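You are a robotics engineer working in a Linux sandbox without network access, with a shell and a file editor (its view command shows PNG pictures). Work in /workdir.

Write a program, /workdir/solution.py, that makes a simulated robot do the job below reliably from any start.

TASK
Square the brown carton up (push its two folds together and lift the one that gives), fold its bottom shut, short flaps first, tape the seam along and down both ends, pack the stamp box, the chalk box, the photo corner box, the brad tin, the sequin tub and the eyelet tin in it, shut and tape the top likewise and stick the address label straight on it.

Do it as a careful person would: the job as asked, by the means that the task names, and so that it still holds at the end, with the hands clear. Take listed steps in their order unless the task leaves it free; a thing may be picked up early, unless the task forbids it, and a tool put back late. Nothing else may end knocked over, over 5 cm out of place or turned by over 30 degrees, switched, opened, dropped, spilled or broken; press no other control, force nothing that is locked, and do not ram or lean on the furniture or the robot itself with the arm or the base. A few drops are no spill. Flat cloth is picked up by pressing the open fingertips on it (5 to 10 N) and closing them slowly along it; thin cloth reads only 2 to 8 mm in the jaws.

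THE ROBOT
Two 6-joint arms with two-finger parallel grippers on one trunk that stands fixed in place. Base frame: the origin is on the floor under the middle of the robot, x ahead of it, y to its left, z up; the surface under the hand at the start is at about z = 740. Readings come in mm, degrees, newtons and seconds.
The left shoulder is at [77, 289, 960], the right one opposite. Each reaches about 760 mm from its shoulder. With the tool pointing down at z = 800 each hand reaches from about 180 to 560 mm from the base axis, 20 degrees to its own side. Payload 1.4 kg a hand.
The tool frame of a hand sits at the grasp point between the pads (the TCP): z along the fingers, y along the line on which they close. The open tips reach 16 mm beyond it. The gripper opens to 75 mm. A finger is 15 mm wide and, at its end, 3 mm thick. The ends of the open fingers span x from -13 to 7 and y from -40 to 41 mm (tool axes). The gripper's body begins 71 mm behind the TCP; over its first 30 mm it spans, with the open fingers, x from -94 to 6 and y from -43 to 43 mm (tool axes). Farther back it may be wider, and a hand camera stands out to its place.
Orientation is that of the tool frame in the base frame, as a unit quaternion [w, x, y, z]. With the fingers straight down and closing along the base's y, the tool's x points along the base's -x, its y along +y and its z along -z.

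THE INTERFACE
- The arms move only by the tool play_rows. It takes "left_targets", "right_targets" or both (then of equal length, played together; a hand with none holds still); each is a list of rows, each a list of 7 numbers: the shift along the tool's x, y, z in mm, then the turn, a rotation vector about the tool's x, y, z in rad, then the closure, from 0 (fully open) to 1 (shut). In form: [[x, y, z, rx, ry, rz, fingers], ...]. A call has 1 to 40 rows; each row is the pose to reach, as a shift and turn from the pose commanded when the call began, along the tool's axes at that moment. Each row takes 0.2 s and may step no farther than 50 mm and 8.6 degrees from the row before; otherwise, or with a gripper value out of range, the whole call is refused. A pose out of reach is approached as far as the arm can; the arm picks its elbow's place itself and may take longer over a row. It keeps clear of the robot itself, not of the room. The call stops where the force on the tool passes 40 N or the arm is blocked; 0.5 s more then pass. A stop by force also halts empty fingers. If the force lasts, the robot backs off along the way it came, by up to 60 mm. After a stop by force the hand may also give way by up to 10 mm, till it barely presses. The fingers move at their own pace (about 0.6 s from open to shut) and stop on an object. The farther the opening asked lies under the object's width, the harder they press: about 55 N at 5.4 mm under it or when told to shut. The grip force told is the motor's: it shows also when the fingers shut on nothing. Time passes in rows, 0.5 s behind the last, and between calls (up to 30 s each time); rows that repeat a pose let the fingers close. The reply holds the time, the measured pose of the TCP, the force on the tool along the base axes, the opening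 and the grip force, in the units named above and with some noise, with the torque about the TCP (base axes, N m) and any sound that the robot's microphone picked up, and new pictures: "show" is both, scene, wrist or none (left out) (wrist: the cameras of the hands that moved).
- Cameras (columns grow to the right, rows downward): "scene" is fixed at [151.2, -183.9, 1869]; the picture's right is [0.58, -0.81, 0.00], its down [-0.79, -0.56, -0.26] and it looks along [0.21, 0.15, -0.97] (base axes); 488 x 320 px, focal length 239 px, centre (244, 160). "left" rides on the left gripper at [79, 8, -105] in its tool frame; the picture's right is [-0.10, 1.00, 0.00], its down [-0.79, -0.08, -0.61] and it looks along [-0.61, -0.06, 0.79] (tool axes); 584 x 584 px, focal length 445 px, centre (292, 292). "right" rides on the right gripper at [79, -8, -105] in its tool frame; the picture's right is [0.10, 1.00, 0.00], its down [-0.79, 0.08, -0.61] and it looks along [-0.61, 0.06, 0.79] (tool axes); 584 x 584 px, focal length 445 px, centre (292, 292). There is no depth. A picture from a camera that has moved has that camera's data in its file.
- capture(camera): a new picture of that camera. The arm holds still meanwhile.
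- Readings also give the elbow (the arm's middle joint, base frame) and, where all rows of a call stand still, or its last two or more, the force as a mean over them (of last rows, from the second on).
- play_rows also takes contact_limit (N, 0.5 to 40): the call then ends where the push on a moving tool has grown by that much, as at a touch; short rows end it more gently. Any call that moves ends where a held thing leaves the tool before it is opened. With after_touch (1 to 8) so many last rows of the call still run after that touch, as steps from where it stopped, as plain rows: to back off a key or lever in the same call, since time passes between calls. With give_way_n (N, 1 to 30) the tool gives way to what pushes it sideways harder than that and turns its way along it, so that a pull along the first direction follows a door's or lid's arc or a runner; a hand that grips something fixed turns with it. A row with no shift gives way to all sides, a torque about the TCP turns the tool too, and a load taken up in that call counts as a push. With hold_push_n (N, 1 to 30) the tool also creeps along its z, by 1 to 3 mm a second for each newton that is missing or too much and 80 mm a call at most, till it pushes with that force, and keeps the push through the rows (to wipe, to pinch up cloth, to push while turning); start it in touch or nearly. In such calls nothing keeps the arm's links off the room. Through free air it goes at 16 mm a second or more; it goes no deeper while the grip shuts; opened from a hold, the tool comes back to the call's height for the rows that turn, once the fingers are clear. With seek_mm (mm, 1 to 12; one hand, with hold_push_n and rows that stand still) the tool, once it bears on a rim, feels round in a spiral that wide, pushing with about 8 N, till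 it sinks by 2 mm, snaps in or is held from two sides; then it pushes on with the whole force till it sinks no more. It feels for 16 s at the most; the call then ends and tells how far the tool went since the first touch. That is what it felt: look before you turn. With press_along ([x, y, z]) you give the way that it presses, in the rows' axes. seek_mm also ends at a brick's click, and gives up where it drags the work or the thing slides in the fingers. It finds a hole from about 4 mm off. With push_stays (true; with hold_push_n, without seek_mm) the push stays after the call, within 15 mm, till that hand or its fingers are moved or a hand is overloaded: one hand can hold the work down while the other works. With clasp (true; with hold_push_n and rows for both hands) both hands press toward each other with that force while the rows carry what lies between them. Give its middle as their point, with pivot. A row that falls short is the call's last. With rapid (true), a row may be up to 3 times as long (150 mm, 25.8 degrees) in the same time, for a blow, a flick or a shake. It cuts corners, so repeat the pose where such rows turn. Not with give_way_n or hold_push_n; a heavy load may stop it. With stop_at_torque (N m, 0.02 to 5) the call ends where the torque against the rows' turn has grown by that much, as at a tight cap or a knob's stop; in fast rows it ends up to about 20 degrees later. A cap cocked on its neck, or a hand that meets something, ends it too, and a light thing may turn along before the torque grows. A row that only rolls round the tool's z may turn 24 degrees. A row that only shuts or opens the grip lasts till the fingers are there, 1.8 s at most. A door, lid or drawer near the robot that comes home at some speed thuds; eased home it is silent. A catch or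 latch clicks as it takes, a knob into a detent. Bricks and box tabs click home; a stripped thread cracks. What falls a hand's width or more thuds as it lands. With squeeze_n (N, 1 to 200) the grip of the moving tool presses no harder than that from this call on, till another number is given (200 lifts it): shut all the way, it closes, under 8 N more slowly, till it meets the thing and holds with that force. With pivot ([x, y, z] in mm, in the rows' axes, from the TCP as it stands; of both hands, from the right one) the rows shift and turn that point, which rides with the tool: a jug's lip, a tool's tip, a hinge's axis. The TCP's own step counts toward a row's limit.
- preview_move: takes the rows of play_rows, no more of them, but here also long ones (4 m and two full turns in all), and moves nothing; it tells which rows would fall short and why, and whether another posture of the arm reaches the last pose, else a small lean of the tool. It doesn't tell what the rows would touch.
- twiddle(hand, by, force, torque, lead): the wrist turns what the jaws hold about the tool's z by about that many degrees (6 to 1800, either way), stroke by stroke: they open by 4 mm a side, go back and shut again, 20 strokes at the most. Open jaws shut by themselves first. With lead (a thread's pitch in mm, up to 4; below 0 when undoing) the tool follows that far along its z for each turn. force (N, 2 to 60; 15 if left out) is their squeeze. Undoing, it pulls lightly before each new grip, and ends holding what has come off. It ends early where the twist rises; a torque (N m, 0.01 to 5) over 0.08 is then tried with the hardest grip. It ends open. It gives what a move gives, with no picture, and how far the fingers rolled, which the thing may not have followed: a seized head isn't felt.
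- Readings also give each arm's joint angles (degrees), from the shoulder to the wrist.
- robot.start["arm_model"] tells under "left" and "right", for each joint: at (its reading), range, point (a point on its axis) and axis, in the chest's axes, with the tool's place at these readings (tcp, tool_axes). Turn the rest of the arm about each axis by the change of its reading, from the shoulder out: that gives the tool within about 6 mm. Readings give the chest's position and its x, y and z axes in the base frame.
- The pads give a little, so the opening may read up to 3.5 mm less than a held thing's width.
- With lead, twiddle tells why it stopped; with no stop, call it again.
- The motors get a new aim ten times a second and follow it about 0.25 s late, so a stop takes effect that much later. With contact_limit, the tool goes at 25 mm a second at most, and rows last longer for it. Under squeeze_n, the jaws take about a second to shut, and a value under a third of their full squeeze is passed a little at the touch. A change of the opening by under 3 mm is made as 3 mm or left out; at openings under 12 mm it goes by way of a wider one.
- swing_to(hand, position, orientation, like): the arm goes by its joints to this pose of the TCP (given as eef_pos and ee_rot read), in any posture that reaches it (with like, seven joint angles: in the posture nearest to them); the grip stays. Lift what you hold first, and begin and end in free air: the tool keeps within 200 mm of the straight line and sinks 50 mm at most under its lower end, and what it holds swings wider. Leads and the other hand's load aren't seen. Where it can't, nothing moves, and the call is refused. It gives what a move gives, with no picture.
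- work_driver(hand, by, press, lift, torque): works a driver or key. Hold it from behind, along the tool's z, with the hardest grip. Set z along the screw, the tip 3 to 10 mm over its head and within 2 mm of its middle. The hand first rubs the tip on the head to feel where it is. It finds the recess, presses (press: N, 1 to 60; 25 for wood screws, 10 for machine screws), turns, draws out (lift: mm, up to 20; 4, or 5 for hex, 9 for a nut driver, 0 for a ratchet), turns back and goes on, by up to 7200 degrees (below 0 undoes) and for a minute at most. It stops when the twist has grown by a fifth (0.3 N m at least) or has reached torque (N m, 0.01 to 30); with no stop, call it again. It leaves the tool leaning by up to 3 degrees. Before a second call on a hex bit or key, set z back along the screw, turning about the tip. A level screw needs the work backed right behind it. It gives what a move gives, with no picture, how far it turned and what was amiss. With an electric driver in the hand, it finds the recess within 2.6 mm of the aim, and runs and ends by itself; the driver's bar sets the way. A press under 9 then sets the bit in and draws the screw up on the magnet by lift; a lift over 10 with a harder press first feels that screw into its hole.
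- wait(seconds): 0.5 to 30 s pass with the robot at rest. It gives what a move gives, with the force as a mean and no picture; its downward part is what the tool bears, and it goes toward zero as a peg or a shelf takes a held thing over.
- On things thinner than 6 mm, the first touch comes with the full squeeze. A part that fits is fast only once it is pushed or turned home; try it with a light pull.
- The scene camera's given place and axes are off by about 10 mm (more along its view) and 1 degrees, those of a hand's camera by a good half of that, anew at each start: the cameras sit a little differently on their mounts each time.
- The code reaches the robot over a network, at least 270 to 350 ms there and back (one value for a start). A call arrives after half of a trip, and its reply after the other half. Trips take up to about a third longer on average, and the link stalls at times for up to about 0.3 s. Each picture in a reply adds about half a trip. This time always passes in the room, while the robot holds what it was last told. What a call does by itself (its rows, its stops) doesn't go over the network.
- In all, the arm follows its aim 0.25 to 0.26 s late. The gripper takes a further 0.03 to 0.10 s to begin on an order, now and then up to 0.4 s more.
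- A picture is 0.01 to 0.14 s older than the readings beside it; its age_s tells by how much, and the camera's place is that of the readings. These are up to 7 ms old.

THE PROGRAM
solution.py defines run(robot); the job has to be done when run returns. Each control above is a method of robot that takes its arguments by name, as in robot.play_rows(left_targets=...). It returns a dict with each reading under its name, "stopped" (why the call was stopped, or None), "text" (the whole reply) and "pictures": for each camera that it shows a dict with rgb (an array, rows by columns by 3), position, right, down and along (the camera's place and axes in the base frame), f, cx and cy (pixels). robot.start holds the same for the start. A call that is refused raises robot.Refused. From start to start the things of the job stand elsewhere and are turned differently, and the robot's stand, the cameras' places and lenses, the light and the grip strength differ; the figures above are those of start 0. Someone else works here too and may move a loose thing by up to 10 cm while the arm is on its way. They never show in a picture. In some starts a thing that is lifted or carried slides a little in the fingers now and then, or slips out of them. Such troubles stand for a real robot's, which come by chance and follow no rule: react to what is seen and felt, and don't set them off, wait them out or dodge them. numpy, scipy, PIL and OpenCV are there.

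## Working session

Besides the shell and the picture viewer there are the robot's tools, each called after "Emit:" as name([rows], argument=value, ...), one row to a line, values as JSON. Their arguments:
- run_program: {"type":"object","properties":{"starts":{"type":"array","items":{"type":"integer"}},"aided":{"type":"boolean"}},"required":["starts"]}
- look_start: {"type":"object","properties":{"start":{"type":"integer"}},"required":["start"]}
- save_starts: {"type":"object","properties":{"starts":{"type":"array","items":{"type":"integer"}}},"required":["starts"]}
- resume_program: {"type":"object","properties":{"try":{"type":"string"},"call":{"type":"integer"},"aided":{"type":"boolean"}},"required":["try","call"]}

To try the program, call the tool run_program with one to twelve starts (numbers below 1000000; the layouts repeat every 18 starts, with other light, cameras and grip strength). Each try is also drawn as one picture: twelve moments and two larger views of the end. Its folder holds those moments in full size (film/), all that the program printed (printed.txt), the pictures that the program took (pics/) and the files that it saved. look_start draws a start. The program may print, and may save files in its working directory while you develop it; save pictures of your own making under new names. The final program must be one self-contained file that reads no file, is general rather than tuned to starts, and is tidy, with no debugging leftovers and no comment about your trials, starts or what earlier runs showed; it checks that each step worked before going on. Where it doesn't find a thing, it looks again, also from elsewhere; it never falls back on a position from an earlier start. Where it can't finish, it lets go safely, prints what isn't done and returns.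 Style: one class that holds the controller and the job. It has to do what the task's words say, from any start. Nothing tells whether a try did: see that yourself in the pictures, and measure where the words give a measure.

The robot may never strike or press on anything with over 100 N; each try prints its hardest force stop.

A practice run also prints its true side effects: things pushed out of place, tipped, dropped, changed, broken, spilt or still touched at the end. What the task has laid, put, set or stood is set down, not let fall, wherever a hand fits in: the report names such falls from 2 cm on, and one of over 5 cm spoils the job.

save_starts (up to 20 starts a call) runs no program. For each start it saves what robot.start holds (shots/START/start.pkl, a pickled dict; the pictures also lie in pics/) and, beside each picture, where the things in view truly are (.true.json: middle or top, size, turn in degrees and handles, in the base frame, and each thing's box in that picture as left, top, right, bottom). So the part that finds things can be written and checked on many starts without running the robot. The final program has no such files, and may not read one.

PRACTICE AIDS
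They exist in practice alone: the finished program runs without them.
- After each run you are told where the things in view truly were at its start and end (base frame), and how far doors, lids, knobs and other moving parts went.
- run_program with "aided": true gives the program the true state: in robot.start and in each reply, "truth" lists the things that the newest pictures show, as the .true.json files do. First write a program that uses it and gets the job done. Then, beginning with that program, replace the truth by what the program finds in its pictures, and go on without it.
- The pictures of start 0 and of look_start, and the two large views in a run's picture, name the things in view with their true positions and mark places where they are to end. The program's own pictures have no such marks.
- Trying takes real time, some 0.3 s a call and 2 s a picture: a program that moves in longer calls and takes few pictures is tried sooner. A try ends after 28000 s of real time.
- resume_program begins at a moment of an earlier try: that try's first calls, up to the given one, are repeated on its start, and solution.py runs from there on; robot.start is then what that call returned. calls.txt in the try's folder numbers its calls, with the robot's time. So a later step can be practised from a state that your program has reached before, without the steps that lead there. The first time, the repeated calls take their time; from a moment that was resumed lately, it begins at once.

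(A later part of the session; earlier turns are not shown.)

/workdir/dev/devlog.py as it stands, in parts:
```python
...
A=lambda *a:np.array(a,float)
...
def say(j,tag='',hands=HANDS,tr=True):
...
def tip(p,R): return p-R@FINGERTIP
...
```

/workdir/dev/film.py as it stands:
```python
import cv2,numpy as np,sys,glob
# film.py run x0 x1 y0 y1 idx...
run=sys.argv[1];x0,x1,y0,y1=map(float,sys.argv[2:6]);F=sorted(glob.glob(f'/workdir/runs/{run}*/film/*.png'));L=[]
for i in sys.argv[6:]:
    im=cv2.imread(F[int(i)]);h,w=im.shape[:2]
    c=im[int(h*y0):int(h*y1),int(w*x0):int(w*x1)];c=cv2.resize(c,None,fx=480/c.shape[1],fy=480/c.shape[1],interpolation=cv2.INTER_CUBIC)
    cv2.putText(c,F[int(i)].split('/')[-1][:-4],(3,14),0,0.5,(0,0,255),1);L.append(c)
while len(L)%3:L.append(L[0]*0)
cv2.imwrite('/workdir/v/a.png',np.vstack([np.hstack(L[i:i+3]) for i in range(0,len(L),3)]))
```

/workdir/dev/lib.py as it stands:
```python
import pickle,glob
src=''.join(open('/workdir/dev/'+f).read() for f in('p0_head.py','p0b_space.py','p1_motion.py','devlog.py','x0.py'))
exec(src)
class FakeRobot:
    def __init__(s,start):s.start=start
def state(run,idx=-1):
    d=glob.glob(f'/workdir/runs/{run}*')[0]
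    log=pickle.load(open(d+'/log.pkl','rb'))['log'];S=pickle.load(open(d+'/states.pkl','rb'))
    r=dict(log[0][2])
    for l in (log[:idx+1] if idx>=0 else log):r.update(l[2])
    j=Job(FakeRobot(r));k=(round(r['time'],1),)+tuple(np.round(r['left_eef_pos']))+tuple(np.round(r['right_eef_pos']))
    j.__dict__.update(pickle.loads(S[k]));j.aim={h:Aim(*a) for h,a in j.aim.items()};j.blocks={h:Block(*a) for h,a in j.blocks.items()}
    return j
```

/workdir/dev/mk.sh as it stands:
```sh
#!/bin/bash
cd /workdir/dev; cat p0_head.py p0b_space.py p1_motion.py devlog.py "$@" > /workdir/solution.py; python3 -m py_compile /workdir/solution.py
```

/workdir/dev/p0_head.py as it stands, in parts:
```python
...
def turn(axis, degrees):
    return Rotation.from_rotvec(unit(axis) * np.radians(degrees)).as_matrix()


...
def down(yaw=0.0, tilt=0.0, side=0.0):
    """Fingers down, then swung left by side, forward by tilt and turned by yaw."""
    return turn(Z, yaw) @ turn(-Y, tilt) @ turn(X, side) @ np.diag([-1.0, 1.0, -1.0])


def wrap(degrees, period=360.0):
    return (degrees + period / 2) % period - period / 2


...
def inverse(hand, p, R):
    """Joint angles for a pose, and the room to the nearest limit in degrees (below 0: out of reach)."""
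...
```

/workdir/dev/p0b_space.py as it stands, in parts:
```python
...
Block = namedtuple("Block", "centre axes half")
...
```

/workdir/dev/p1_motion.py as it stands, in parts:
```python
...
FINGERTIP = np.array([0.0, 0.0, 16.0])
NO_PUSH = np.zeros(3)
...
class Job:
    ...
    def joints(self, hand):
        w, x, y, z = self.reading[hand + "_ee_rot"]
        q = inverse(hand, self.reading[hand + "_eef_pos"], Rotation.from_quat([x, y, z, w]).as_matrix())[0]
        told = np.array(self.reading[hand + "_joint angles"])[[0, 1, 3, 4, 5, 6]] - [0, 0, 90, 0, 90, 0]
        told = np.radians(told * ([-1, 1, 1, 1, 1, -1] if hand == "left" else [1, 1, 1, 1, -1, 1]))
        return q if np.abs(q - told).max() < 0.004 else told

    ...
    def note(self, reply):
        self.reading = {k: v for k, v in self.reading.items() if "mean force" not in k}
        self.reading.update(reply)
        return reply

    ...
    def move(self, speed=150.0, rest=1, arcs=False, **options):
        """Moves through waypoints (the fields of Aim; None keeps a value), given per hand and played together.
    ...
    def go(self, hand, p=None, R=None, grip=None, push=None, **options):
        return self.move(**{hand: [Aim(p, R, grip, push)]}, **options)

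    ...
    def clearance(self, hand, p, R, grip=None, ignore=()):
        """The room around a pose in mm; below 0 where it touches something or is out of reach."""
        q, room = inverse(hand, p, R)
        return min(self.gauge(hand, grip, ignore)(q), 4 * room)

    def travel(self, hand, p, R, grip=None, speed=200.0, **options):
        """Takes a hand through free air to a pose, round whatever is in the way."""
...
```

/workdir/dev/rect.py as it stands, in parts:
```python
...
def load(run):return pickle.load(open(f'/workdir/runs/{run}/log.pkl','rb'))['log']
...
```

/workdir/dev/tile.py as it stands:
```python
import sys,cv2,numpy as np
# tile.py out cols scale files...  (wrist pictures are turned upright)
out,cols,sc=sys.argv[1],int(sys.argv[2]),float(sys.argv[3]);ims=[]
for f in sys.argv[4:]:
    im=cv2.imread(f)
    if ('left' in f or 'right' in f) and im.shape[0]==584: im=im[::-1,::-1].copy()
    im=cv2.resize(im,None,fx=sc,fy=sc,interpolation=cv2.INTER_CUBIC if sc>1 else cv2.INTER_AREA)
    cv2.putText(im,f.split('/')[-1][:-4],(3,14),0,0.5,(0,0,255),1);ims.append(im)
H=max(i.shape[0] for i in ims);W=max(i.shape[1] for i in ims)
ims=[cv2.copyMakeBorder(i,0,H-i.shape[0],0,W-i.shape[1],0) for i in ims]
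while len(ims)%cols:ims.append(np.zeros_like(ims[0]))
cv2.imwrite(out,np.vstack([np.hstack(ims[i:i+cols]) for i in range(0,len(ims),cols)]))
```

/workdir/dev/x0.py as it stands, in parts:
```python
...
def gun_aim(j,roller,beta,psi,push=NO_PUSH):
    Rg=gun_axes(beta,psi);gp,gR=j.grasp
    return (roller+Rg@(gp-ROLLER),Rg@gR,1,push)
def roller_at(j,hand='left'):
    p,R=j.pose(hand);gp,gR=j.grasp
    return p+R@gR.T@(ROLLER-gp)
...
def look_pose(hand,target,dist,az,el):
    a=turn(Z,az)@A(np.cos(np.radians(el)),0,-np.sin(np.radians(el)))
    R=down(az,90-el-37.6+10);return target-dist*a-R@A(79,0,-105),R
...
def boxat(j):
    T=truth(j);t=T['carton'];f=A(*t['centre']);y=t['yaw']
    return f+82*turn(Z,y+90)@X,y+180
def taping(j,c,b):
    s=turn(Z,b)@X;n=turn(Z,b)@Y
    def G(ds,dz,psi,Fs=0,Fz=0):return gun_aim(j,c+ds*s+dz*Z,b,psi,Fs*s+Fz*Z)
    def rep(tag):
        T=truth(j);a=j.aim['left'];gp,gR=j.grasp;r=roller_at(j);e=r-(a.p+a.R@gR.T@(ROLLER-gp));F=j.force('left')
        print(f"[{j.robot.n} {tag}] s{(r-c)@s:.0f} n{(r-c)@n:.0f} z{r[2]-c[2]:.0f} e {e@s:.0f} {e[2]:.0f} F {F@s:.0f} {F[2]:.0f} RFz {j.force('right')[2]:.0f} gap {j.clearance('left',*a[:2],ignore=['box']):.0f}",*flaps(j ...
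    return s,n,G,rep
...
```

Emit:
resume_program(try="067_start10", call=96, aided=true)

```text
start 10: the program ran to its end; ended at 384 s after 14 calls; force stops 0; side effects: swap gun is still touched; picture: runs/071_start10/film.png
truly, at the start (base frame, mm): brown carton middle [425.0, 120.0, 743.0], turned -90.0 degrees; stamp box middle [292.0, -210.0, 756.0], turned -115.0 degrees; brown carton inside top [380.0, 120.0, 825.0], turned -90.0 degrees; chalk box middle [455.0, -221.0, 752.0], turned 52.0 degrees; photo corner box middle [447.0, -447.0, 757.0], turned -46.0 degrees; brad tin middle [598.0, -246.0, 752.0], turned -57.0 degrees; sequin tub middle [318.0, -399.0, 759.0], turned -71.0 degrees; eyelet tin middle [584.0, 459.0, 755.0], turned -74.0 degrees; address label middle [545.0, -358.0, 815.0], turned -90.0 degrees; brown carton left bottom flap middle [338.0, 150.0, 750.0], turned to 0.0 degrees (shut 90.0, open 0.0); brown carton front bottom flap middle [334.0, 120.0, 743.0], turned to 0.0 degrees (shut 90.0, open 0.0); brown carton left wall middle [425.0, 150.0, 750.0], turned to 2.0 degrees (shut 90.0, open 0.0); brown carton back bottom flap middle [334.0, -40.0, 753.0], turned to 0.0 degrees (shut 90.0, open 0.0); brown carton back wall middle [425.0, -40.0, 753.0], turned to 178.0 degrees (shut 90.0, open 0.0); brown carton left top flap middle [512.0, 150.0, 750.0], turned to 0.0 degrees (shut 90.0, open 0.0); brown carton front top flap middle [516.0, 120.0, 743.0], turned to 0.0 degrees (shut 90.0, open 0.0)
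truly, at the end (base frame, mm): brown carton middle [407.0, 191.0, 873.0], turned -148.0 degrees; stamp box middle [292.0, -210.0, 756.0], turned -115.0 degrees; brown carton inside top [450.0, 121.0, 918.0], turned -148.0 degrees; chalk box middle [455.0, -221.0, 752.0], turned 52.0 degrees; photo corner box middle [447.0, -447.0, 757.0], turned -46.0 degrees; eyelet tin middle [592.0, 478.0, 755.0], turned -83.0 degrees; address label middle [545.0, -358.0, 815.0], turned -90.0 degrees; red tape gun middle [605.0, 202.0, 1067.0], turned -150.0 degrees; brown carton right bottom flap middle [388.0, 82.0, 920.0], turned to 90.0 degrees (shut 90.0, open 0.0); brown carton back bottom flap middle [467.0, 84.0, 923.0], turned to 90.2 degrees (shut 90.0, open 0.0); brown carton back wall middle [489.0, 49.0, 873.0], turned to 91.8 degrees (shut 90.0, open 0.0); brown carton right wall middle [352.0, 61.0, 873.0], turned to 88.2 degrees (shut 90.0, open 0.0); brown carton front bottom flap middle [428.0, 156.0, 923.0], turned to 90.3 degrees (shut 90.0, open 0.0); brown carton back top flap middle [488.0, 50.0, 782.0], turned to 1.3 degrees (shut 90.0, open 0.0); brown carton right top flap middle [352.0, 61.0, 786.0], turned to 0.0 degrees (shut 90.0, open 0.0); brown carton front top flap middle [407.0, 191.0, 782.0], turned to -0.0 degrees (shut 90.0, open 0.0)
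truly, parts that move: brown carton left bottom flap turns from 90 (shut) to 0 (open) degrees: 0 at the start, 0 to 0 on the way, 0 at the end; brown carton front bottom flap turns from 90 (shut) to 0 (open) degrees: 0 at the start, 0 to 90.3 on the way, 90.3 at the end; brown carton left wall turns from 90 (shut) to 0 (open) degrees: 2 at the start, 2 to 2 on the way, 2 at the end; brown carton back bottom flap turns from 90 (shut) to 0 (open) degrees: 0 at the start, 0 to 90.3 on the way, 90.2 at the end; brown carton back wall turns from 90 (shut) to 0 (open) degrees: 178 at the start, 91.7 to 178 on the way, 91.8 at the end; brown carton left top flap turns from 90 (shut) to 0 (open) degrees: 0 at the start, 0 to 1 on the way, 1 at the end; brown carton front top flap turns from 90 (shut) to 0 (open) degrees: 0 at the start, -0.7 to 0 on the way, -0 at the end; brown carton right bottom flap turns from 90 (shut) to 0 (open) degrees: 88.6 at the start, 88.6 to 90.1 on the way, 90 at the end
state 0.0 /workdir/runs/069_start10/states.pkl
[421.5 111.6 926. ] 28.0
grasp [ 24.1   0.  -11.2] [ 12.1  -3.1 -16.1]
[5 holder] s-159 n3 z-74 e -1 -2 F 0 -2 RFz 12 gap -2 90.1 90.3 90.3 [384.0, 182.0, 873.0] -152.0 90 []
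[6 wall] s-108 n4 z-51 e 18 9 F -6 -7 RFz 12 gap 28 90.1 90.3 90.3 [397.0, 187.0, 873.0] -150.0 90 []
  TEXT 7 heard: rip, rip
[7 up] s-88 n3 z28 e 38 24 F -2 -10 RFz 12 gap 66 90.0 90.3 90.3 [407.0, 191.0, 873.0] -148.0 90 []
  TEXT 8 heard: rip
[8 top] s-56 n3 z6 e 14 -6 F -5 -3 RFz 12 gap 43 90.1 90.3 90.3 [407.0, 191.0, 873.0] -148.0 90 []
[9 holder off] s-56 n3 z6 e 14 -6 F -5 -3 RFz -4 gap 40 90.1 90.3 90.3 [407.0, 191.0, 873.0] -148.0 90 []
  TEXT 11 heard: rip, rip
[11 top] s6 n-1 z5 e 26 -7 F -7 -2 RFz -3 gap 28 90.0 90.2 90.3 [407.0, 191.0, 873.0] -148.0 90 []
  TEXT 12 heard: rip, rip, rip
[12 top] s75 n-8 z5 e 35 -7 F -11 -1 RFz -3 gap 82 90.0 90.3 90.3 [407.0, 191.0, 873.0] -148.0 90 []
  TEXT 13 heard: rip, rip
[13 top] s109 n-8 z4 e 24 -8 F -17 0 RFz -2 gap 28 90.0 90.3 90.2 [407.0, 191.0, 873.0] -148.0 90 []
```

```bash
cd /workdir/dev; python3 tile.py /workdir/v/a.png 2 1 $(ls ../runs/071_start10/pics/*_right.png | tail -2)
```

```text
(no output)
```

View /workdir/v/a.png

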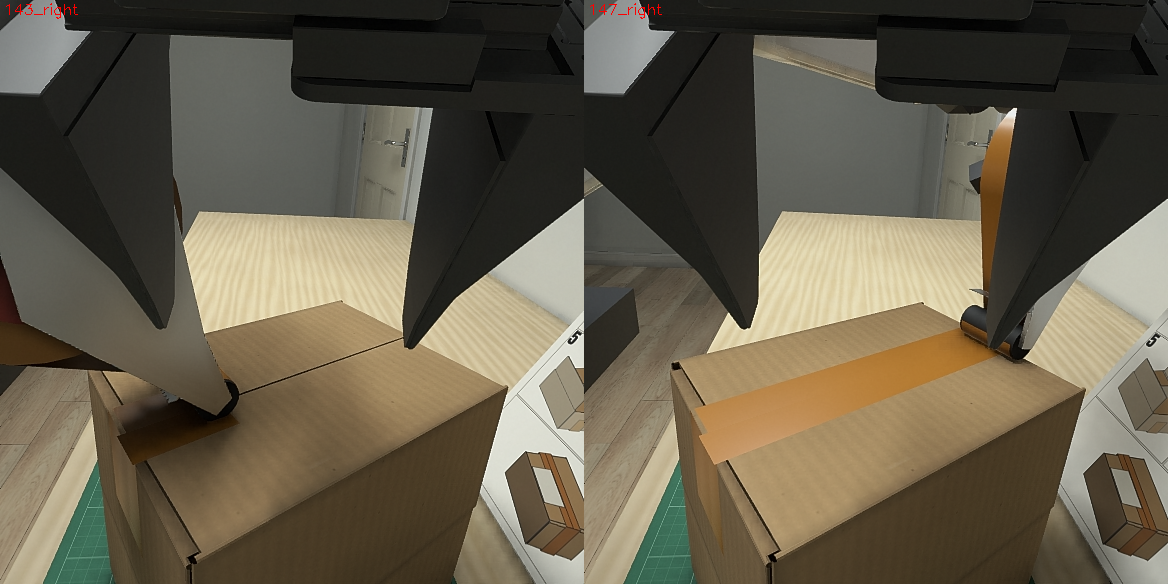

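```bash
cd /workdir/dev; cat > e27.py <<'EOF'
def experiment(j):
    j.note(j.robot.capture(camera='scene'));c,b=boxat(j);c[2]=926;b=wrap(b);print(c,b)
    s,n,G,rep=taping(j,c,b);rep('start')
    j.blocks['box']=Block(A(c[0],c[1],833),turn(Z,b),A(114,86,93))
    R=down(b+25,55);B=lambda out,F:(tip(c-(114+out)*s-40*Z,R),R,1,F*s)
    j.travel('right',*B(25,0)[:3]);j.move(right=[B(1,0)],speed=50,show='scene');rep('brace')
    j.move(left=[G(95,10,-150,0,-6)],speed=30,rest=2,show='scene');rep('less')
    for ds in(105,113,121,129,137):
        j.move(left=[G(ds,10,-155,0,-5)],speed=30,rest=2,show='scene');rep('edge')
        if roller_at(j)[2]-c[2]<-6:break
    j.move(left=[G(126,-15,-158,-3,-1.5),G(126,-25,-158,-6,-1.5)],right=[B(0,3),B(0,6)],speed=30,rest=2,show='scene');rep('wall')
    j.move(left=[G(126,-75,-158,-6,-1.5)],speed=30,rest=2,show='scene');rep('down')
    for psi in(-140,-125,-110):
        j.move(left=[G(126,-75,psi,-5,-1.5)],speed=30,rest=2,show='scene');rep('cut')
        if 'snap' in j.reading['text']:break
EOF
./mk.sh x0.py e27.py
```

```text
(no output)
```

Emit:
resume_program(try="071_start10", call=110, aided=true)

```text
start 10: the program ran to its end; ended at 393 s after 4 calls; force stops 0; side effects: swap carton right is still touched; swap gun is still touched; picture: runs/072_start10/film.png
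truly, at the start (base frame, mm): brown carton middle [425.0, 120.0, 743.0], turned -90.0 degrees; stamp box middle [292.0, -210.0, 756.0], turned -115.0 degrees; brown carton inside top [380.0, 120.0, 825.0], turned -90.0 degrees; chalk box middle [455.0, -221.0, 752.0], turned 52.0 degrees; photo corner box middle [447.0, -447.0, 757.0], turned -46.0 degrees; brad tin middle [598.0, -246.0, 752.0], turned -57.0 degrees; sequin tub middle [318.0, -399.0, 759.0], turned -71.0 degrees; eyelet tin middle [584.0, 459.0, 755.0], turned -74.0 degrees; address label middle [545.0, -358.0, 815.0], turned -90.0 degrees; brown carton left bottom flap middle [338.0, 150.0, 750.0], turned to 0.0 degrees (shut 90.0, open 0.0); brown carton front bottom flap middle [334.0, 120.0, 743.0], turned to 0.0 degrees (shut 90.0, open 0.0); brown carton left wall middle [425.0, 150.0, 750.0], turned to 2.0 degrees (shut 90.0, open 0.0); brown carton back bottom flap middle [334.0, -40.0, 753.0], turned to 0.0 degrees (shut 90.0, open 0.0); brown carton back wall middle [425.0, -40.0, 753.0], turned to 178.0 degrees (shut 90.0, open 0.0); brown carton left top flap middle [512.0, 150.0, 750.0], turned to 0.0 degrees (shut 90.0, open 0.0); brown carton front top flap middle [516.0, 120.0, 743.0], turned to 0.0 degrees (shut 90.0, open 0.0)
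truly, at the end (base frame, mm): brown carton middle [408.0, 192.0, 874.0], turned -148.0 degrees; stamp box middle [292.0, -210.0, 756.0], turned -115.0 degrees; brown carton inside top [451.0, 123.0, 919.0], turned -148.0 degrees; chalk box middle [455.0, -221.0, 752.0], turned 52.0 degrees; photo corner box middle [447.0, -447.0, 757.0], turned -46.0 degrees; eyelet tin middle [592.0, 478.0, 755.0], turned -83.0 degrees; brown carton right wall middle [354.0, 63.0, 876.0], turned to 88.2 degrees (shut 90.0, open 0.0); brown carton right bottom flap middle [389.0, 83.0, 922.0], turned to 90.0 degrees (shut 90.0, open 0.0); brown carton right top flap middle [352.0, 62.0, 788.0], turned to 0.0 degrees (shut 90.0, open 0.0); red tape gun middle [624.0, 222.0, 1054.0], turned -148.0 degrees; brown carton back bottom flap middle [469.0, 85.0, 925.0], turned to 90.2 degrees (shut 90.0, open 0.0); brown carton front bottom flap middle [430.0, 158.0, 925.0], turned to 90.3 degrees (shut 90.0, open 0.0); brown carton back wall middle [490.0, 50.0, 874.0], turned to 91.8 degrees (shut 90.0, open 0.0); brown carton back top flap middle [488.0, 50.0, 783.0], turned to 0.7 degrees (shut 90.0, open 0.0); brown carton front top flap middle [407.0, 191.0, 783.0], turned to 0.5 degrees (shut 90.0, open 0.0); brown carton left top flap middle [543.0, 179.0, 785.0], turned to 1.0 degrees (shut 90.0, open 0.0)
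truly, parts that move: brown carton left bottom flap turns from 90 (shut) to 0 (open) degrees: 0 at the start, 0 to 0 on the way, 0 at the end; brown carton front bottom flap turns from 90 (shut) to 0 (open) degrees: 0 at the start, 0 to 90.3 on the way, 90.3 at the end; brown carton left wall turns from 90 (shut) to 0 (open) degrees: 2 at the start, 2 to 2 on the way, 2 at the end; brown carton back bottom flap turns from 90 (shut) to 0 (open) degrees: 0 at the start, 0 to 90.3 on the way, 90.2 at the end; brown carton back wall turns from 90 (shut) to 0 (open) degrees: 178 at the start, 91.7 to 178 on the way, 91.8 at the end; brown carton left top flap turns from 90 (shut) to 0 (open) degrees: 0 at the start, 0 to 1 on the way, 1 at the end; brown carton front top flap turns from 90 (shut) to 0 (open) degrees: 0 at the start, -0.7 to 0.5 on the way, 0.5 at the end; brown carton right bottom flap turns from 90 (shut) to 0 (open) degrees: 88.6 at the start, 88.6 to 90.1 on the way, 90 at the end
state 1.0 /workdir/runs/071_start10/states.pkl
[450.5 121.5 926. ] 32.0
[1 start] s97 n-10 z4 e 24 -8 F -17 2 RFz -2 gap 28 90.0 90.3 90.2 [407.0, 191.0, 873.0] -148.0 90 []
[3 brace] s98 n-10 z4 e 25 -8 F -16 1 RFz 0 gap 28 90.0 90.3 90.2 [407.0, 192.0, 873.0] -148.0 90 []
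[4 less] s103 n-5 z5 e 8 -5 F -18 -1 RFz 0 gap 4 90.0 90.3 90.2 [408.0, 192.0, 874.0] -148.0 90 []
Traceback (most recent call last):
  File "solution.py", line 469, in run
  File "solution.py", line 671, in experiment
  File "solution.py", line 381, in move
  File "solution.py", line 293, in play
<run_path>.Trouble: the left hand cannot reach [ 698.  257. 1066.]
```

```bash
cd /workdir/dev; cat > /tmp/t.py <<'EOF'
exec(open('/workdir/dev/lib.py').read())
j=state('072',4);c,b=A(451,122,926),32
for db in(0,10,20):
  s,n,G,rep=taping(j,c,b)
  for ds,dz in((105,10),(130,10),(126,-30),(126,-75)):
    o=[]
    for psi in(-130,-140,-145,-150,-155):
        a=gun_aim(j,c+ds*s+dz*Z,b+db,psi);o.append(round(inverse('left',*a[:2])[1]))
    print(db,ds,dz,o)
print(np.degrees(j.joints('left')))
EOF
python3 /tmp/t.py
```

```text
0 105 10 [15, 5, 0, -4, -7]
0 130 10 [4, -6, -11, -15, -19]
0 126 -30 [13, 1, -4, -9, -14]
0 126 -75 [20, 6, 0, -6, -11]
10 105 10 [30, 22, 19, 15, 12]
10 130 10 [20, 11, 7, 4, 0]
10 126 -30 [29, 19, 15, 10, 6]
10 126 -75 [29, 24, 19, 13, 8]
20 105 10 [39, 36, 35, 34, 33]
20 130 10 [37, 30, 27, 24, 21]
20 126 -30 [38, 36, 34, 31, 27]
20 126 -75 [38, 36, 34, 34, 30]
[ 10.8  65.1 -57.4 -10.3 -68.1 -58.6]
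```

```bash
cd /workdir/dev; cat > e27.py <<'EOF'
def experiment(j):
    j.note(j.robot.capture(camera='scene'));c,b=boxat(j);c[2]=926;b=wrap(b);print(c,b)
    s,n,G,rep=taping(j,c,b);rep('start')
    R=down(b+25,55);B=lambda out,F:(tip(c-(114+out)*s-40*Z,R),R,1,F*s)
    j.move(right=[B(45,0)],left=[G(100,10,-128,0,-6)],speed=30,rest=2,show='scene');rep('less')
    for ds in(110,118,126,132):
        j.move(left=[G(ds,10,-128,0,-4)],speed=30,rest=2,show='scene');rep('edge')
        if roller_at(j)[2]-c[2]<-6:break
    j.move(left=[G(120,-12,-132,0,0),G(80,-12,-148,-1,0)],speed=30,rest=2,show='scene');rep('pull')
    c,b=boxat(j);c[2]=926;b=wrap(b);s,n,G,rep=taping(j,c,b)
    j.move(left=[G(126,-15,-152,-3,-1.5),G(126,-25,-152,-6,-1.5)],right=[B(0,3),B(0,6)],speed=30,rest=2,show='scene');rep('wall')
    j.move(left=[G(126,-75,-152,-6,-1.5)],speed=30,rest=2,show='scene');rep('down')
    for psi in(-140,-125,-110):
        j.move(left=[G(126,-75,psi,-5,-1.5)],speed=30,rest=2,show='scene');rep('cut')
        if 'snap' in j.reading['text']:break
EOF
./mk.sh x0.py e27.py
```

```text
(no output)
```

Emit:
resume_program(try="072_start10", call=113, aided=true)

```text
start 10: the program ran to its end; ended at 418 s after 10 calls; force stops 0; side effects: swap carton right is still touched; swap gun is still touched; picture: runs/073_start10/film.png
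truly, at the start (base frame, mm): brown carton middle [425.0, 120.0, 743.0], turned -90.0 degrees; stamp box middle [292.0, -210.0, 756.0], turned -115.0 degrees; brown carton inside top [380.0, 120.0, 825.0], turned -90.0 degrees; chalk box middle [455.0, -221.0, 752.0], turned 52.0 degrees; photo corner box middle [447.0, -447.0, 757.0], turned -46.0 degrees; brad tin middle [598.0, -246.0, 752.0], turned -57.0 degrees; sequin tub middle [318.0, -399.0, 759.0], turned -71.0 degrees; eyelet tin middle [584.0, 459.0, 755.0], turned -74.0 degrees; address label middle [545.0, -358.0, 815.0], turned -90.0 degrees; brown carton left bottom flap middle [338.0, 150.0, 750.0], turned to 0.0 degrees (shut 90.0, open 0.0); brown carton front bottom flap middle [334.0, 120.0, 743.0], turned to 0.0 degrees (shut 90.0, open 0.0); brown carton left wall middle [425.0, 150.0, 750.0], turned to 2.0 degrees (shut 90.0, open 0.0); brown carton back bottom flap middle [334.0, -40.0, 753.0], turned to 0.0 degrees (shut 90.0, open 0.0); brown carton back wall middle [425.0, -40.0, 753.0], turned to 178.0 degrees (shut 90.0, open 0.0); brown carton left top flap middle [512.0, 150.0, 750.0], turned to 0.0 degrees (shut 90.0, open 0.0); brown carton front top flap middle [516.0, 120.0, 743.0], turned to 0.0 degrees (shut 90.0, open 0.0)
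truly, at the end (base frame, mm): brown carton middle [382.0, 169.0, 873.0], turned -145.0 degrees; stamp box middle [292.0, -210.0, 756.0], turned -115.0 degrees; brown carton inside top [429.0, 102.0, 918.0], turned -145.0 degrees; photo corner box middle [447.0, -447.0, 757.0], turned -46.0 degrees; sequin tub middle [318.0, -399.0, 759.0], turned -71.0 degrees; eyelet tin middle [592.0, 478.0, 755.0], turned -83.0 degrees; brown carton right wall middle [335.0, 37.0, 873.0], turned to 88.2 degrees (shut 90.0, open 0.0); brown carton right bottom flap middle [369.0, 59.0, 920.0], turned to 90.0 degrees (shut 90.0, open 0.0); red tape gun middle [539.0, 178.0, 1027.0], turned -143.0 degrees; brown carton right top flap middle [335.0, 37.0, 786.0], turned to 0.0 degrees (shut 90.0, open 0.0); brown carton front bottom flap middle [405.0, 136.0, 923.0], turned to 90.2 degrees (shut 90.0, open 0.0); brown carton back bottom flap middle [448.0, 65.0, 924.0], turned to 90.1 degrees (shut 90.0, open 0.0); brown carton front top flap middle [382.0, 169.0, 782.0], turned to 0.5 degrees (shut 90.0, open 0.0); brown carton left wall middle [519.0, 164.0, 873.0], turned to 88.2 degrees (shut 90.0, open 0.0); brown carton left top flap middle [518.0, 164.0, 786.0], turned to 0.9 degrees (shut 90.0, open 0.0); carton leaflet middle [744.0, 40.0, 873.0], turned -90.0 degrees
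truly, parts that move: brown carton left bottom flap turns from 90 (shut) to 0 (open) degrees: 0 at the start, 0 to 0 on the way, 0 at the end; brown carton front bottom flap turns from 90 (shut) to 0 (open) degrees: 0 at the start, 0 to 90.3 on the way, 90.2 at the end; brown carton left wall turns from 90 (shut) to 0 (open) degrees: 2 at the start, 2 to 88.2 on the way, 88.2 at the end; brown carton back bottom flap turns from 90 (shut) to 0 (open) degrees: 0 at the start, 0 to 90.2 on the way, 90.1 at the end; brown carton back wall turns from 90 (shut) to 0 (open) degrees: 178 at the start, 91.8 to 178 on the way, 91.8 at the end; brown carton left top flap turns from 90 (shut) to 0 (open) degrees: 0 at the start, 0 to 1 on the way, 0.9 at the end; brown carton front top flap turns from 90 (shut) to 0 (open) degrees: 0 at the start, 0 to 0.6 on the way, 0.5 at the end; brown carton right bottom flap turns from 90 (shut) to 0 (open) degrees: 90 at the start, 90 to 90 on the way, 90 at the end
state 0.0 /workdir/runs/072_start10/states.pkl
[450.5 122.5 926. ] 32.0
[1 start] s97 n-11 z4 e 25 -8 F -16 1 RFz -0 gap 28 90.0 90.3 90.2 [407.0, 192.0, 873.0] -148.0 90 []
[2 less] s101 n-2 z5 e 1 -5 F 14 5 RFz -1 gap 77 90.0 90.3 90.2 [407.0, 192.0, 873.0] -148.0 90 []
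[3 edge] s121 n1 z-5 e 11 -15 F -16 -8 RFz -1 gap 61 90.0 90.3 90.2 [406.0, 192.0, 873.0] -148.0 90 []
[4 edge] s128 n1 z-7 e 10 -17 F -17 -9 RFz -1 gap 47 90.0 90.3 90.2 [406.0, 192.0, 873.0] -148.0 90 []
[5 pull] s78 n0 z-6 e -2 6 F 2 0 RFz -1 gap 48 90.0 90.3 90.2 [372.0, 172.0, 873.0] -148.0 90 []
  TEXT 6 heard: rip
[6 wall] s121 n2 z-26 e -5 -1 F 5 -0 RFz 1 gap 31 90.0 90.3 90.2 [377.0, 176.0, 873.0] -148.0 90 []
  TEXT 7 heard: rip
[7 down] s122 n2 z-74 e -4 1 F 5 0 RFz 1 gap 20 90.0 90.3 90.1 [379.0, 176.0, 874.0] -148.0 90 []
[8 cut] s122 n2 z-88 e -4 -13 F 20 -6 RFz 1 gap 71 90.0 90.3 90.1 [382.0, 172.0, 882.0] -147.0 90 []
[9 cut] s134 n-1 z-73 e 8 2 F 19 -2 RFz 1 gap 90 90.0 90.2 90.1 [382.0, 169.0, 873.0] -145.0 90 []
[10 cut] s142 n-7 z-55 e 16 20 F 15 2 RFz 1 gap 97 90.0 90.2 90.1 [382.0, 169.0, 873.0] -145.0 90 []
```

```bash
cd /workdir/dev; cat > e27.py <<'EOF'
def experiment(j):
    j.note(j.robot.capture(camera='scene'));c,b=boxat(j);c[2]=926;b=wrap(b);print(c,b)
    s,n,G,rep=taping(j,c,b);rep('start')
    for dz in(-85,-95,-105):
        j.move(left=[G(132,dz,-110,-3,-2)],speed=30,rest=2,show='scene');rep('down')
        if 'snap' in j.reading['text']:break
    for ds in(150,175):
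        j.move(left=[G(ds,-80,-110)],speed=30,rest=2,show='scene');rep('away')
    j.go('right',j.aim['right'].p-30*s,push=NO_PUSH)
    j.travel('right',*look_pose('right',c+90*s,300,60,35),0,show='both')
EOF
./mk.sh x0.py e27.py
```

```text
(no output)
```

Emit:
resume_program(try="073_start10", call=123, aided=true)

```text
start 10: the program ran to its end; ended at 431 s after 7 calls; force stops 0; side effects: swap gun is still touched; picture: runs/074_start10/film.png
truly, at the start (base frame, mm): brown carton middle [425.0, 120.0, 743.0], turned -90.0 degrees; stamp box middle [292.0, -210.0, 756.0], turned -115.0 degrees; brown carton inside top [380.0, 120.0, 825.0], turned -90.0 degrees; chalk box middle [455.0, -221.0, 752.0], turned 52.0 degrees; photo corner box middle [447.0, -447.0, 757.0], turned -46.0 degrees; brad tin middle [598.0, -246.0, 752.0], turned -57.0 degrees; sequin tub middle [318.0, -399.0, 759.0], turned -71.0 degrees; eyelet tin middle [584.0, 459.0, 755.0], turned -74.0 degrees; address label middle [545.0, -358.0, 815.0], turned -90.0 degrees; brown carton left bottom flap middle [338.0, 150.0, 750.0], turned to 0.0 degrees (shut 90.0, open 0.0); brown carton front bottom flap middle [334.0, 120.0, 743.0], turned to 0.0 degrees (shut 90.0, open 0.0); brown carton left wall middle [425.0, 150.0, 750.0], turned to 2.0 degrees (shut 90.0, open 0.0); brown carton back bottom flap middle [334.0, -40.0, 753.0], turned to 0.0 degrees (shut 90.0, open 0.0); brown carton back wall middle [425.0, -40.0, 753.0], turned to 178.0 degrees (shut 90.0, open 0.0); brown carton left top flap middle [512.0, 150.0, 750.0], turned to 0.0 degrees (shut 90.0, open 0.0); brown carton front top flap middle [516.0, 120.0, 743.0], turned to 0.0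 degrees (shut 90.0, open 0.0)
truly, at the end (base frame, mm): brown carton middle [395.0, 181.0, 873.0], turned -147.0 degrees; stamp box middle [292.0, -210.0, 756.0], turned -115.0 degrees; brown carton inside top [440.0, 113.0, 918.0], turned -147.0 degrees; chalk box middle [455.0, -221.0, 752.0], turned 52.0 degrees; photo corner box middle [447.0, -447.0, 757.0], turned -46.0 degrees; sequin tub middle [318.0, -399.0, 759.0], turned -71.0 degrees; eyelet tin middle [592.0, 478.0, 755.0], turned -83.0 degrees; brown carton right wall middle [344.0, 51.0, 873.0], turned to 88.2 degrees (shut 90.0, open 0.0); red tape gun middle [576.0, 203.0, 1005.0], turned -150.0 degrees; brown carton right bottom flap middle [378.0, 72.0, 920.0], turned to 90.0 degrees (shut 90.0, open 0.0); brown carton right top flap middle [344.0, 51.0, 786.0], turned to 0.0 degrees (shut 90.0, open 0.0); brown carton back bottom flap middle [458.0, 75.0, 924.0], turned to 90.0 degrees (shut 90.0, open 0.0); brown carton front bottom flap middle [417.0, 147.0, 923.0], turned to 90.2 degrees (shut 90.0, open 0.0); brown carton back wall middle [480.0, 41.0, 873.0], turned to 91.8 degrees (shut 90.0, open 0.0); brown carton left wall middle [532.0, 172.0, 873.0], turned to 88.2 degrees (shut 90.0, open 0.0); brown carton back top flap middle [480.0, 42.0, 782.0], turned to 0.7 degrees (shut 90.0, open 0.0)
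truly, parts that move: brown carton left bottom flap turns from 90 (shut) to 0 (open) degrees: 0 at the start, 0 to 0 on the way, 0 at the end; brown carton front bottom flap turns from 90 (shut) to 0 (open) degrees: 0 at the start, 0 to 90.3 on the way, 90.2 at the end; brown carton left wall turns from 90 (shut) to 0 (open) degrees: 2 at the start, 2 to 88.2 on the way, 88.2 at the end; brown carton back bottom flap turns from 90 (shut) to 0 (open) degrees: 0 at the start, 0 to 90.2 on the way, 90 at the end; brown carton back wall turns from 90 (shut) to 0 (open) degrees: 178 at the start, 91.8 to 178 on the way, 91.8 at the end; brown carton left top flap turns from 90 (shut) to 0 (open) degrees: 0 at the start, 0 to 0 on the way, 0 at the end; brown carton front top flap turns from 90 (shut) to 0 (open) degrees: 0 at the start, 0 to 0.6 on the way, 0.5 at the end; brown carton right bottom flap turns from 90 (shut) to 0 (open) degrees: 90 at the start, 90 to 90 on the way, 90 at the end
state 1.0 /workdir/runs/073_start10/states.pkl
[429.  101.8 926. ] 35.0
[1 start] s131 n-6 z-55 e 16 20 F 15 2 RFz 2 gap 97 90.0 90.2 90.1 [382.0, 169.0, 873.0] -145.0 90 []
[2 down] s142 n-7 z-66 e 10 19 F -4 1 RFz 1 gap 87 90.0 90.2 90.1 [382.0, 169.0, 873.0] -145.0 90 []
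[3 down] s149 n-9 z-71 e 17 24 F 5 6 RFz 1 gap 77 90.0 90.3 90.0 [382.0, 169.0, 873.0] -145.0 90 []
[4 down] s157 n-11 z-77 e 25 28 F 5 7 RFz 1 gap 67 90.0 90.3 90.0 [382.0, 169.0, 873.0] -145.0 90 []
[5 away] s162 n-5 z-70 e 12 10 F -10 -4 RFz -0 gap 92 90.0 90.3 90.0 [390.0, 177.0, 873.0] -146.0 90 []
[6 away] s177 n-2 z-77 e 2 3 F -12 -6 RFz -0 gap 78 90.0 90.3 90.0 [395.0, 181.0, 873.0] -147.0 90 []
Traceback (most recent call last):
  File "solution.py", line 469, in run
  File "solution.py", line 672, in experiment
  File "solution.py", line 411, in travel
<run_path>.Trouble: the right hand cannot reach [ 439.   43. 1041.]
```

```bash
cd /workdir/dev; ls ../runs/074_start10/film; python3 film.py 074 0.25 0.65 0.15 0.75 3 7 11
```

```text
00_383s.png
01_404s.png
02_418s.png
03_418s.png
04_418s.png
05_421s.png
06_423s.png
07_424s.png
08_427s.png
09_427s.png
10_430s.png
11_431s.png
```

View /workdir/v/a.png

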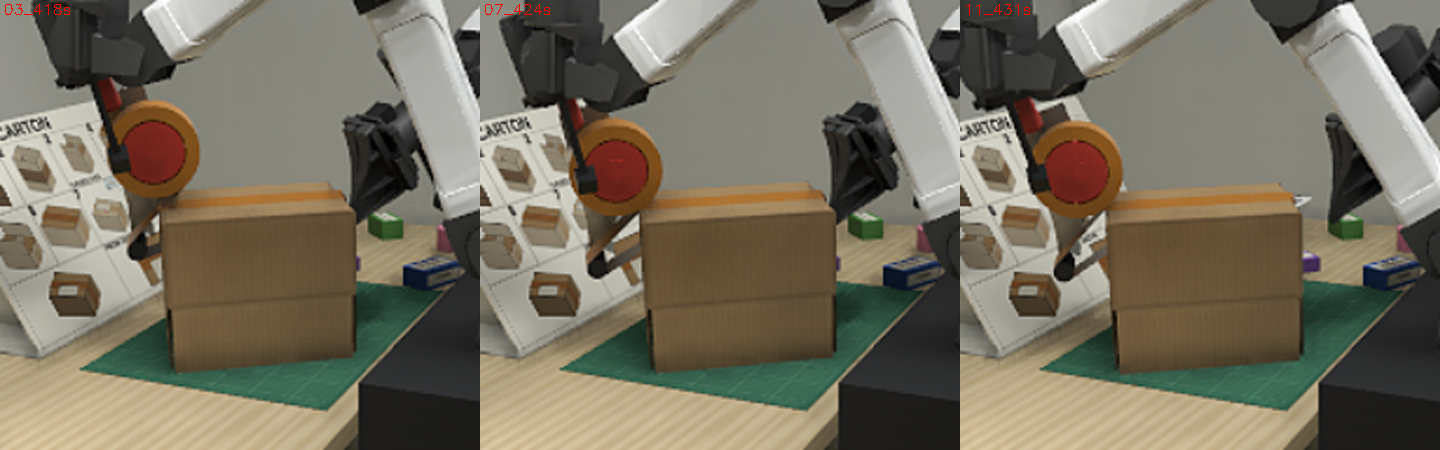

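```bash
cd /workdir/dev; cat > e27.py <<'EOF'
def experiment(j):
    j.note(j.robot.capture(camera='scene'));c,b=boxat(j);c[2]=926;b=wrap(b);print(c,b)
    s,n,G,rep=taping(j,c,b);rep('start')
    j.move(left=[G(124,-50,-152,-6,-1.5)],speed=30,rest=2,show='scene');rep('down')
    for psi,dz in((-140,-50),(-130,-48),(-120,-46),(-110,-44),(-100,-40),(-100,-50)):
        j.move(left=[G(124+max(0,psi+132)*.45,dz,psi,-5,0)],speed=30,rest=2,show='scene');rep(f'cut{psi}')
        if 'snap' in j.reading['text']:break
    j.go('right',j.aim['right'].p-30*s,push=NO_PUSH)
    j.go('left',j.aim['left'].p+30*s,push=NO_PUSH,show='scene');rep('away')
EOF
./mk.sh x0.py e27.py
```

```text
(no output)
```

Emit:
resume_program(try="073_start10", call=119, aided=true)

```text
start 10: the program ran to its end; ended at 417 s after 6 calls; force stops 0; side effects: swap gun is still touched; picture: runs/075_start10/film.png
truly, at the start (base frame, mm): brown carton middle [425.0, 120.0, 743.0], turned -90.0 degrees; stamp box middle [292.0, -210.0, 756.0], turned -115.0 degrees; brown carton inside top [380.0, 120.0, 825.0], turned -90.0 degrees; chalk box middle [455.0, -221.0, 752.0], turned 52.0 degrees; photo corner box middle [447.0, -447.0, 757.0], turned -46.0 degrees; brad tin middle [598.0, -246.0, 752.0], turned -57.0 degrees; sequin tub middle [318.0, -399.0, 759.0], turned -71.0 degrees; eyelet tin middle [584.0, 459.0, 755.0], turned -74.0 degrees; address label middle [545.0, -358.0, 815.0], turned -90.0 degrees; brown carton left bottom flap middle [338.0, 150.0, 750.0], turned to 0.0 degrees (shut 90.0, open 0.0); brown carton front bottom flap middle [334.0, 120.0, 743.0], turned to 0.0 degrees (shut 90.0, open 0.0); brown carton left wall middle [425.0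, 150.0, 750.0], turned to 2.0 degrees (shut 90.0, open 0.0); brown carton back bottom flap middle [334.0, -40.0, 753.0], turned to 0.0 degrees (shut 90.0, open 0.0); brown carton back wall middle [425.0, -40.0, 753.0], turned to 178.0 degrees (shut 90.0, open 0.0); brown carton left top flap middle [512.0, 150.0, 750.0], turned to 0.0 degrees (shut 90.0, open 0.0); brown carton front top flap middle [516.0, 120.0, 743.0], turned to 0.0 degrees (shut 90.0, open 0.0)
truly, at the end (base frame, mm): brown carton middle [355.0, 161.0, 873.0], turned -149.0 degrees; stamp box middle [292.0, -210.0, 756.0], turned -115.0 degrees; brown carton inside top [397.0, 91.0, 918.0], turned -149.0 degrees; photo corner box middle [447.0, -447.0, 757.0], turned -46.0 degrees; eyelet tin middle [592.0, 478.0, 755.0], turned -83.0 degrees; brown carton right wall middle [299.0, 32.0, 873.0], turned to 88.2 degrees (shut 90.0, open 0.0); brown carton right bottom flap middle [335.0, 52.0, 920.0], turned to 90.0 degrees (shut 90.0, open 0.0); red tape gun middle [600.0, 221.0, 1028.0], turned -149.0 degrees; brown carton right top flap middle [299.0, 32.0, 786.0], turned to 0.0 degrees (shut 90.0, open 0.0); brown carton back bottom flap middle [414.0, 54.0, 924.0], turned to 90.1 degrees (shut 90.0, open 0.0); brown carton front bottom flap middle [376.0, 126.0, 923.0], turned to 90.2 degrees (shut 90.0, open 0.0); brown carton front top flap middle [355.0, 161.0, 782.0], turned to 0.6 degrees (shut 90.0, open 0.0); brown carton left wall middle [491.0, 148.0, 873.0], turned to 88.2 degrees (shut 90.0, open 0.0); brown carton left top flap middle [490.0, 147.0, 786.0], turned to 0.9 degrees (shut 90.0, open 0.0); carton leaflet middle [744.0, 40.0, 873.0], turned -90.0 degrees
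truly, parts that move: brown carton left bottom flap turns from 90 (shut) to 0 (open) degrees: 0 at the start, 0 to 0 on the way, 0 at the end; brown carton front bottom flap turns from 90 (shut) to 0 (open) degrees: 0 at the start, 0 to 90.3 on the way, 90.2 at the end; brown carton left wall turns from 90 (shut) to 0 (open) degrees: 2 at the start, 2 to 88.2 on the way, 88.2 at the end; brown carton back bottom flap turns from 90 (shut) to 0 (open) degrees: 0 at the start, 0 to 90.2 on the way, 90.1 at the end; brown carton back wall turns from 90 (shut) to 0 (open) degrees: 178 at the start, 91.8 to 178 on the way, 91.8 at the end; brown carton left top flap turns from 90 (shut) to 0 (open) degrees: 0 at the start, 0 to 1 on the way, 0.9 at the end; brown carton front top flap turns from 90 (shut) to 0 (open) degrees: 0 at the start, 0 to 0.6 on the way, 0.6 at the end; brown carton right bottom flap turns from 90 (shut) to 0 (open) degrees: 90 at the start, 90 to 90 on the way, 90 at the end
state 0.0 /workdir/runs/073_start10/states.pkl
[420.5 106.5 926. ] 32.0
[1 start] s115 n1 z-25 e -5 -0 F 5 1 RFz 2 gap 31 90.0 90.3 90.2 [377.0, 176.0, 873.0] -148.0 90 []
  TEXT 2 heard: rip
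[2 down] s115 n2 z-51 e -9 -1 F -2 -1 RFz 1 gap 31 90.0 90.3 90.1 [378.0, 176.0, 874.0] -148.0 90 []
[3 cut-140] s117 n1 z-56 e -7 -6 F 20 -6 RFz 1 gap 79 90.0 90.3 90.1 [380.0, 174.0, 875.0] -147.0 90 []
  TEXT 4 heard: snap
[4 cut-130] s119 n-0 z-53 e -6 -5 F 18 -5 RFz 1 gap 85 90.0 90.2 90.1 [381.0, 174.0, 873.0] -147.0 90 []
[6 away] s158 n4 z-43 e 3 5 F -13 -7 RFz -2 gap 76 90.0 90.2 90.1 [355.0, 161.0, 873.0] -149.0 90 []
```

```bash
cd /workdir/dev; cat >> x0.py <<'EOF'
def put_gun(j,h,yaw,hand='left'):
    Rg=turn(Z,yaw);gp,gR=j.grasp;R=Rg@gR;p=h+Rg@A(gp[0],gp[1],-11)
    j.travel(hand,p+50*Z,R);j.go(hand,p+3*Z,speed=60)
    j.load[hand]=(0,A(0,0,0));j.go(hand,p,speed=60);j.go(hand,grip=.2,rest=3);j.go(hand,p+70*Z,speed=100)
    j.carried[hand]=np.zeros((0,4));j.contact[hand]=FINGERTIP
    j.blocks['gun']=Block(h+Rg@A(93,18,0),Rg,A(155,65,30))
EOF
cat > e28.py <<'EOF'
def experiment(j):
    j.note(j.robot.capture(camera='scene'));c,b=boxat(j);c[2]=926;b=wrap(b);print(c,b)
    s,n,G,rep=taping(j,c,b)
    j.blocks['box']=Block(A(c[0],c[1],833),turn(Z,b),A(114,86,93))
    j.travel('right',A(330,-250,950),down(0,20))
    put_gun(j,A(332,459,769),91)
    best=None
    for az in range(-100,-20,10):
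        for el in(20,30,40,50):
            for d in(200,250,300):
                p,R=look_pose('left',c+114*s-40*Z,d,az,el);sc=min(j.clearance('left',p,R),30)-0.5*(-az<0)*0+30*(turn(Z,az)@X)@-s*np.cos(np.radians(el))
                if best is None or sc>best[0]:best=(sc,p,R,az,el,d)
    print(best[0],best[3:])
    j.travel('left',*best[1:3],0,show='both');say(j)
EOF
./mk.sh x0.py e28.py
```

```text
(no output)
```

Emit:
resume_program(try="075_start10", call=125, aided=true)

```text
start 10: the program ran to its end; ended at 440 s after 8 calls; force stops 0; side effects: none; picture: runs/076_start10/film.png
truly, at the start (base frame, mm): brown carton middle [425.0, 120.0, 743.0], turned -90.0 degrees; stamp box middle [292.0, -210.0, 756.0], turned -115.0 degrees; brown carton inside top [380.0, 120.0, 825.0], turned -90.0 degrees; chalk box middle [455.0, -221.0, 752.0], turned 52.0 degrees; photo corner box middle [447.0, -447.0, 757.0], turned -46.0 degrees; brad tin middle [598.0, -246.0, 752.0], turned -57.0 degrees; sequin tub middle [318.0, -399.0, 759.0], turned -71.0 degrees; eyelet tin middle [584.0, 459.0, 755.0], turned -74.0 degrees; address label middle [545.0, -358.0, 815.0], turned -90.0 degrees; brown carton left bottom flap middle [338.0, 150.0, 750.0], turned to 0.0 degrees (shut 90.0, open 0.0); brown carton front bottom flap middle [334.0, 120.0, 743.0], turned to 0.0 degrees (shut 90.0, open 0.0); brown carton left wall middle [425.0, 150.0, 750.0], turned to 2.0 degrees (shut 90.0, open 0.0); brown carton back bottom flap middle [334.0, -40.0, 753.0], turned to 0.0 degrees (shut 90.0, open 0.0); brown carton back wall middle [425.0, -40.0, 753.0], turned to 178.0 degrees (shut 90.0, open 0.0); brown carton left top flap middle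 [512.0, 150.0, 750.0], turned to 0.0 degrees (shut 90.0, open 0.0); brown carton front top flap middle [516.0, 120.0, 743.0], turned to 0.0 degrees (shut 90.0, open 0.0)
truly, at the end (base frame, mm): brown carton middle [355.0, 161.0, 873.0], turned -149.0 degrees; stamp box middle [292.0, -210.0, 756.0], turned -115.0 degrees; brown carton inside top [397.0, 91.0, 918.0], turned -149.0 degrees; chalk box middle [455.0, -221.0, 752.0], turned 52.0 degrees; photo corner box middle [447.0, -447.0, 757.0], turned -46.0 degrees; brad tin middle [598.0, -246.0, 752.0], turned -57.0 degrees; sequin tub middle [318.0, -399.0, 759.0], turned -71.0 degrees; eyelet tin middle [592.0, 478.0, 755.0], turned -83.0 degrees; address label middle [545.0, -358.0, 815.0], turned -90.0 degrees; brown carton left bottom flap middle [455.0, 128.0, 920.0], turned to 90.0 degrees (shut 90.0, open 0.0); brown carton left wall middle [491.0, 148.0, 873.0], turned to 88.2 degrees (shut 90.0, open 0.0); brown carton front bottom flap middle [376.0, 126.0, 923.0], turned to 90.2 degrees (shut 90.0, open 0.0); brown carton left top flap middle [490.0, 147.0, 786.0], turned to 0.9 degrees (shut 90.0, open 0.0); brown carton back bottom flap middle [414.0, 54.0, 924.0], turned to 90.1 degrees (shut 90.0, open 0.0); brown carton front top flap middle [355.0, 161.0, 782.0], turned to 0.6 degrees (shut 90.0, open 0.0); brown carton back wall middle [435.0, 19.0, 873.0], turned to 91.8 degrees (shut 90.0, open 0.0)
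truly, parts that move: brown carton left bottom flap turns from 90 (shut) to 0 (open) degrees: 0 at the start, 0 to 90 on the way, 90 at the end; brown carton front bottom flap turns from 90 (shut) to 0 (open) degrees: 0 at the start, 0 to 90.3 on the way, 90.2 at the end; brown carton left wall turns from 90 (shut) to 0 (open) degrees: 2 at the start, 2 to 88.2 on the way, 88.2 at the end; brown carton back bottom flap turns from 90 (shut) to 0 (open) degrees: 0 at the start, 0 to 90.2 on the way, 90.1 at the end; brown carton back wall turns from 90 (shut) to 0 (open) degrees: 178 at the start, 91.8 to 178 on the way, 91.8 at the end; brown carton left top flap turns from 90 (shut) to 0 (open) degrees: 0 at the start, 0 to 1 on the way, 0.9 at the end; brown carton front top flap turns from 90 (shut) to 0 (open) degrees: 0 at the start, 0 to 0.6 on the way, 0.6 at the end; brown carton right wall turns from 90 (shut) to 0 (open) degrees: 88.2 at the start, 88.2 to 88.2 on the way, 88.2 at the end
state 1.0 /workdir/runs/075_start10/states.pkl
[397.2  90.7 926. ] 31.0
40.10267153141686 (-80, 20, 300)
[8 ] t=439 | l p[468. 300. 964.] e[-0.2  0.6 -0.3] er0.5 F[-11.  -3.  -3.] w75 | r p[ 332. -250.  954.] e[ 2.  -0.   3.9] er0.8 F[ 1.  2. -4.] w0
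      bB:90 bW:92 fB:90 fT:1 lB:90 lT:1 lW:88 rB:90 rW:88 carton[355.0, 161.0, 873.0] y-149.0 t90
```

```bash
cd /workdir/dev; python3 tile.py /workdir/v/a.png 1 1 $(ls ../runs/076_start10/pics/*_left.png | tail -1)
```

```text
(no output)
```

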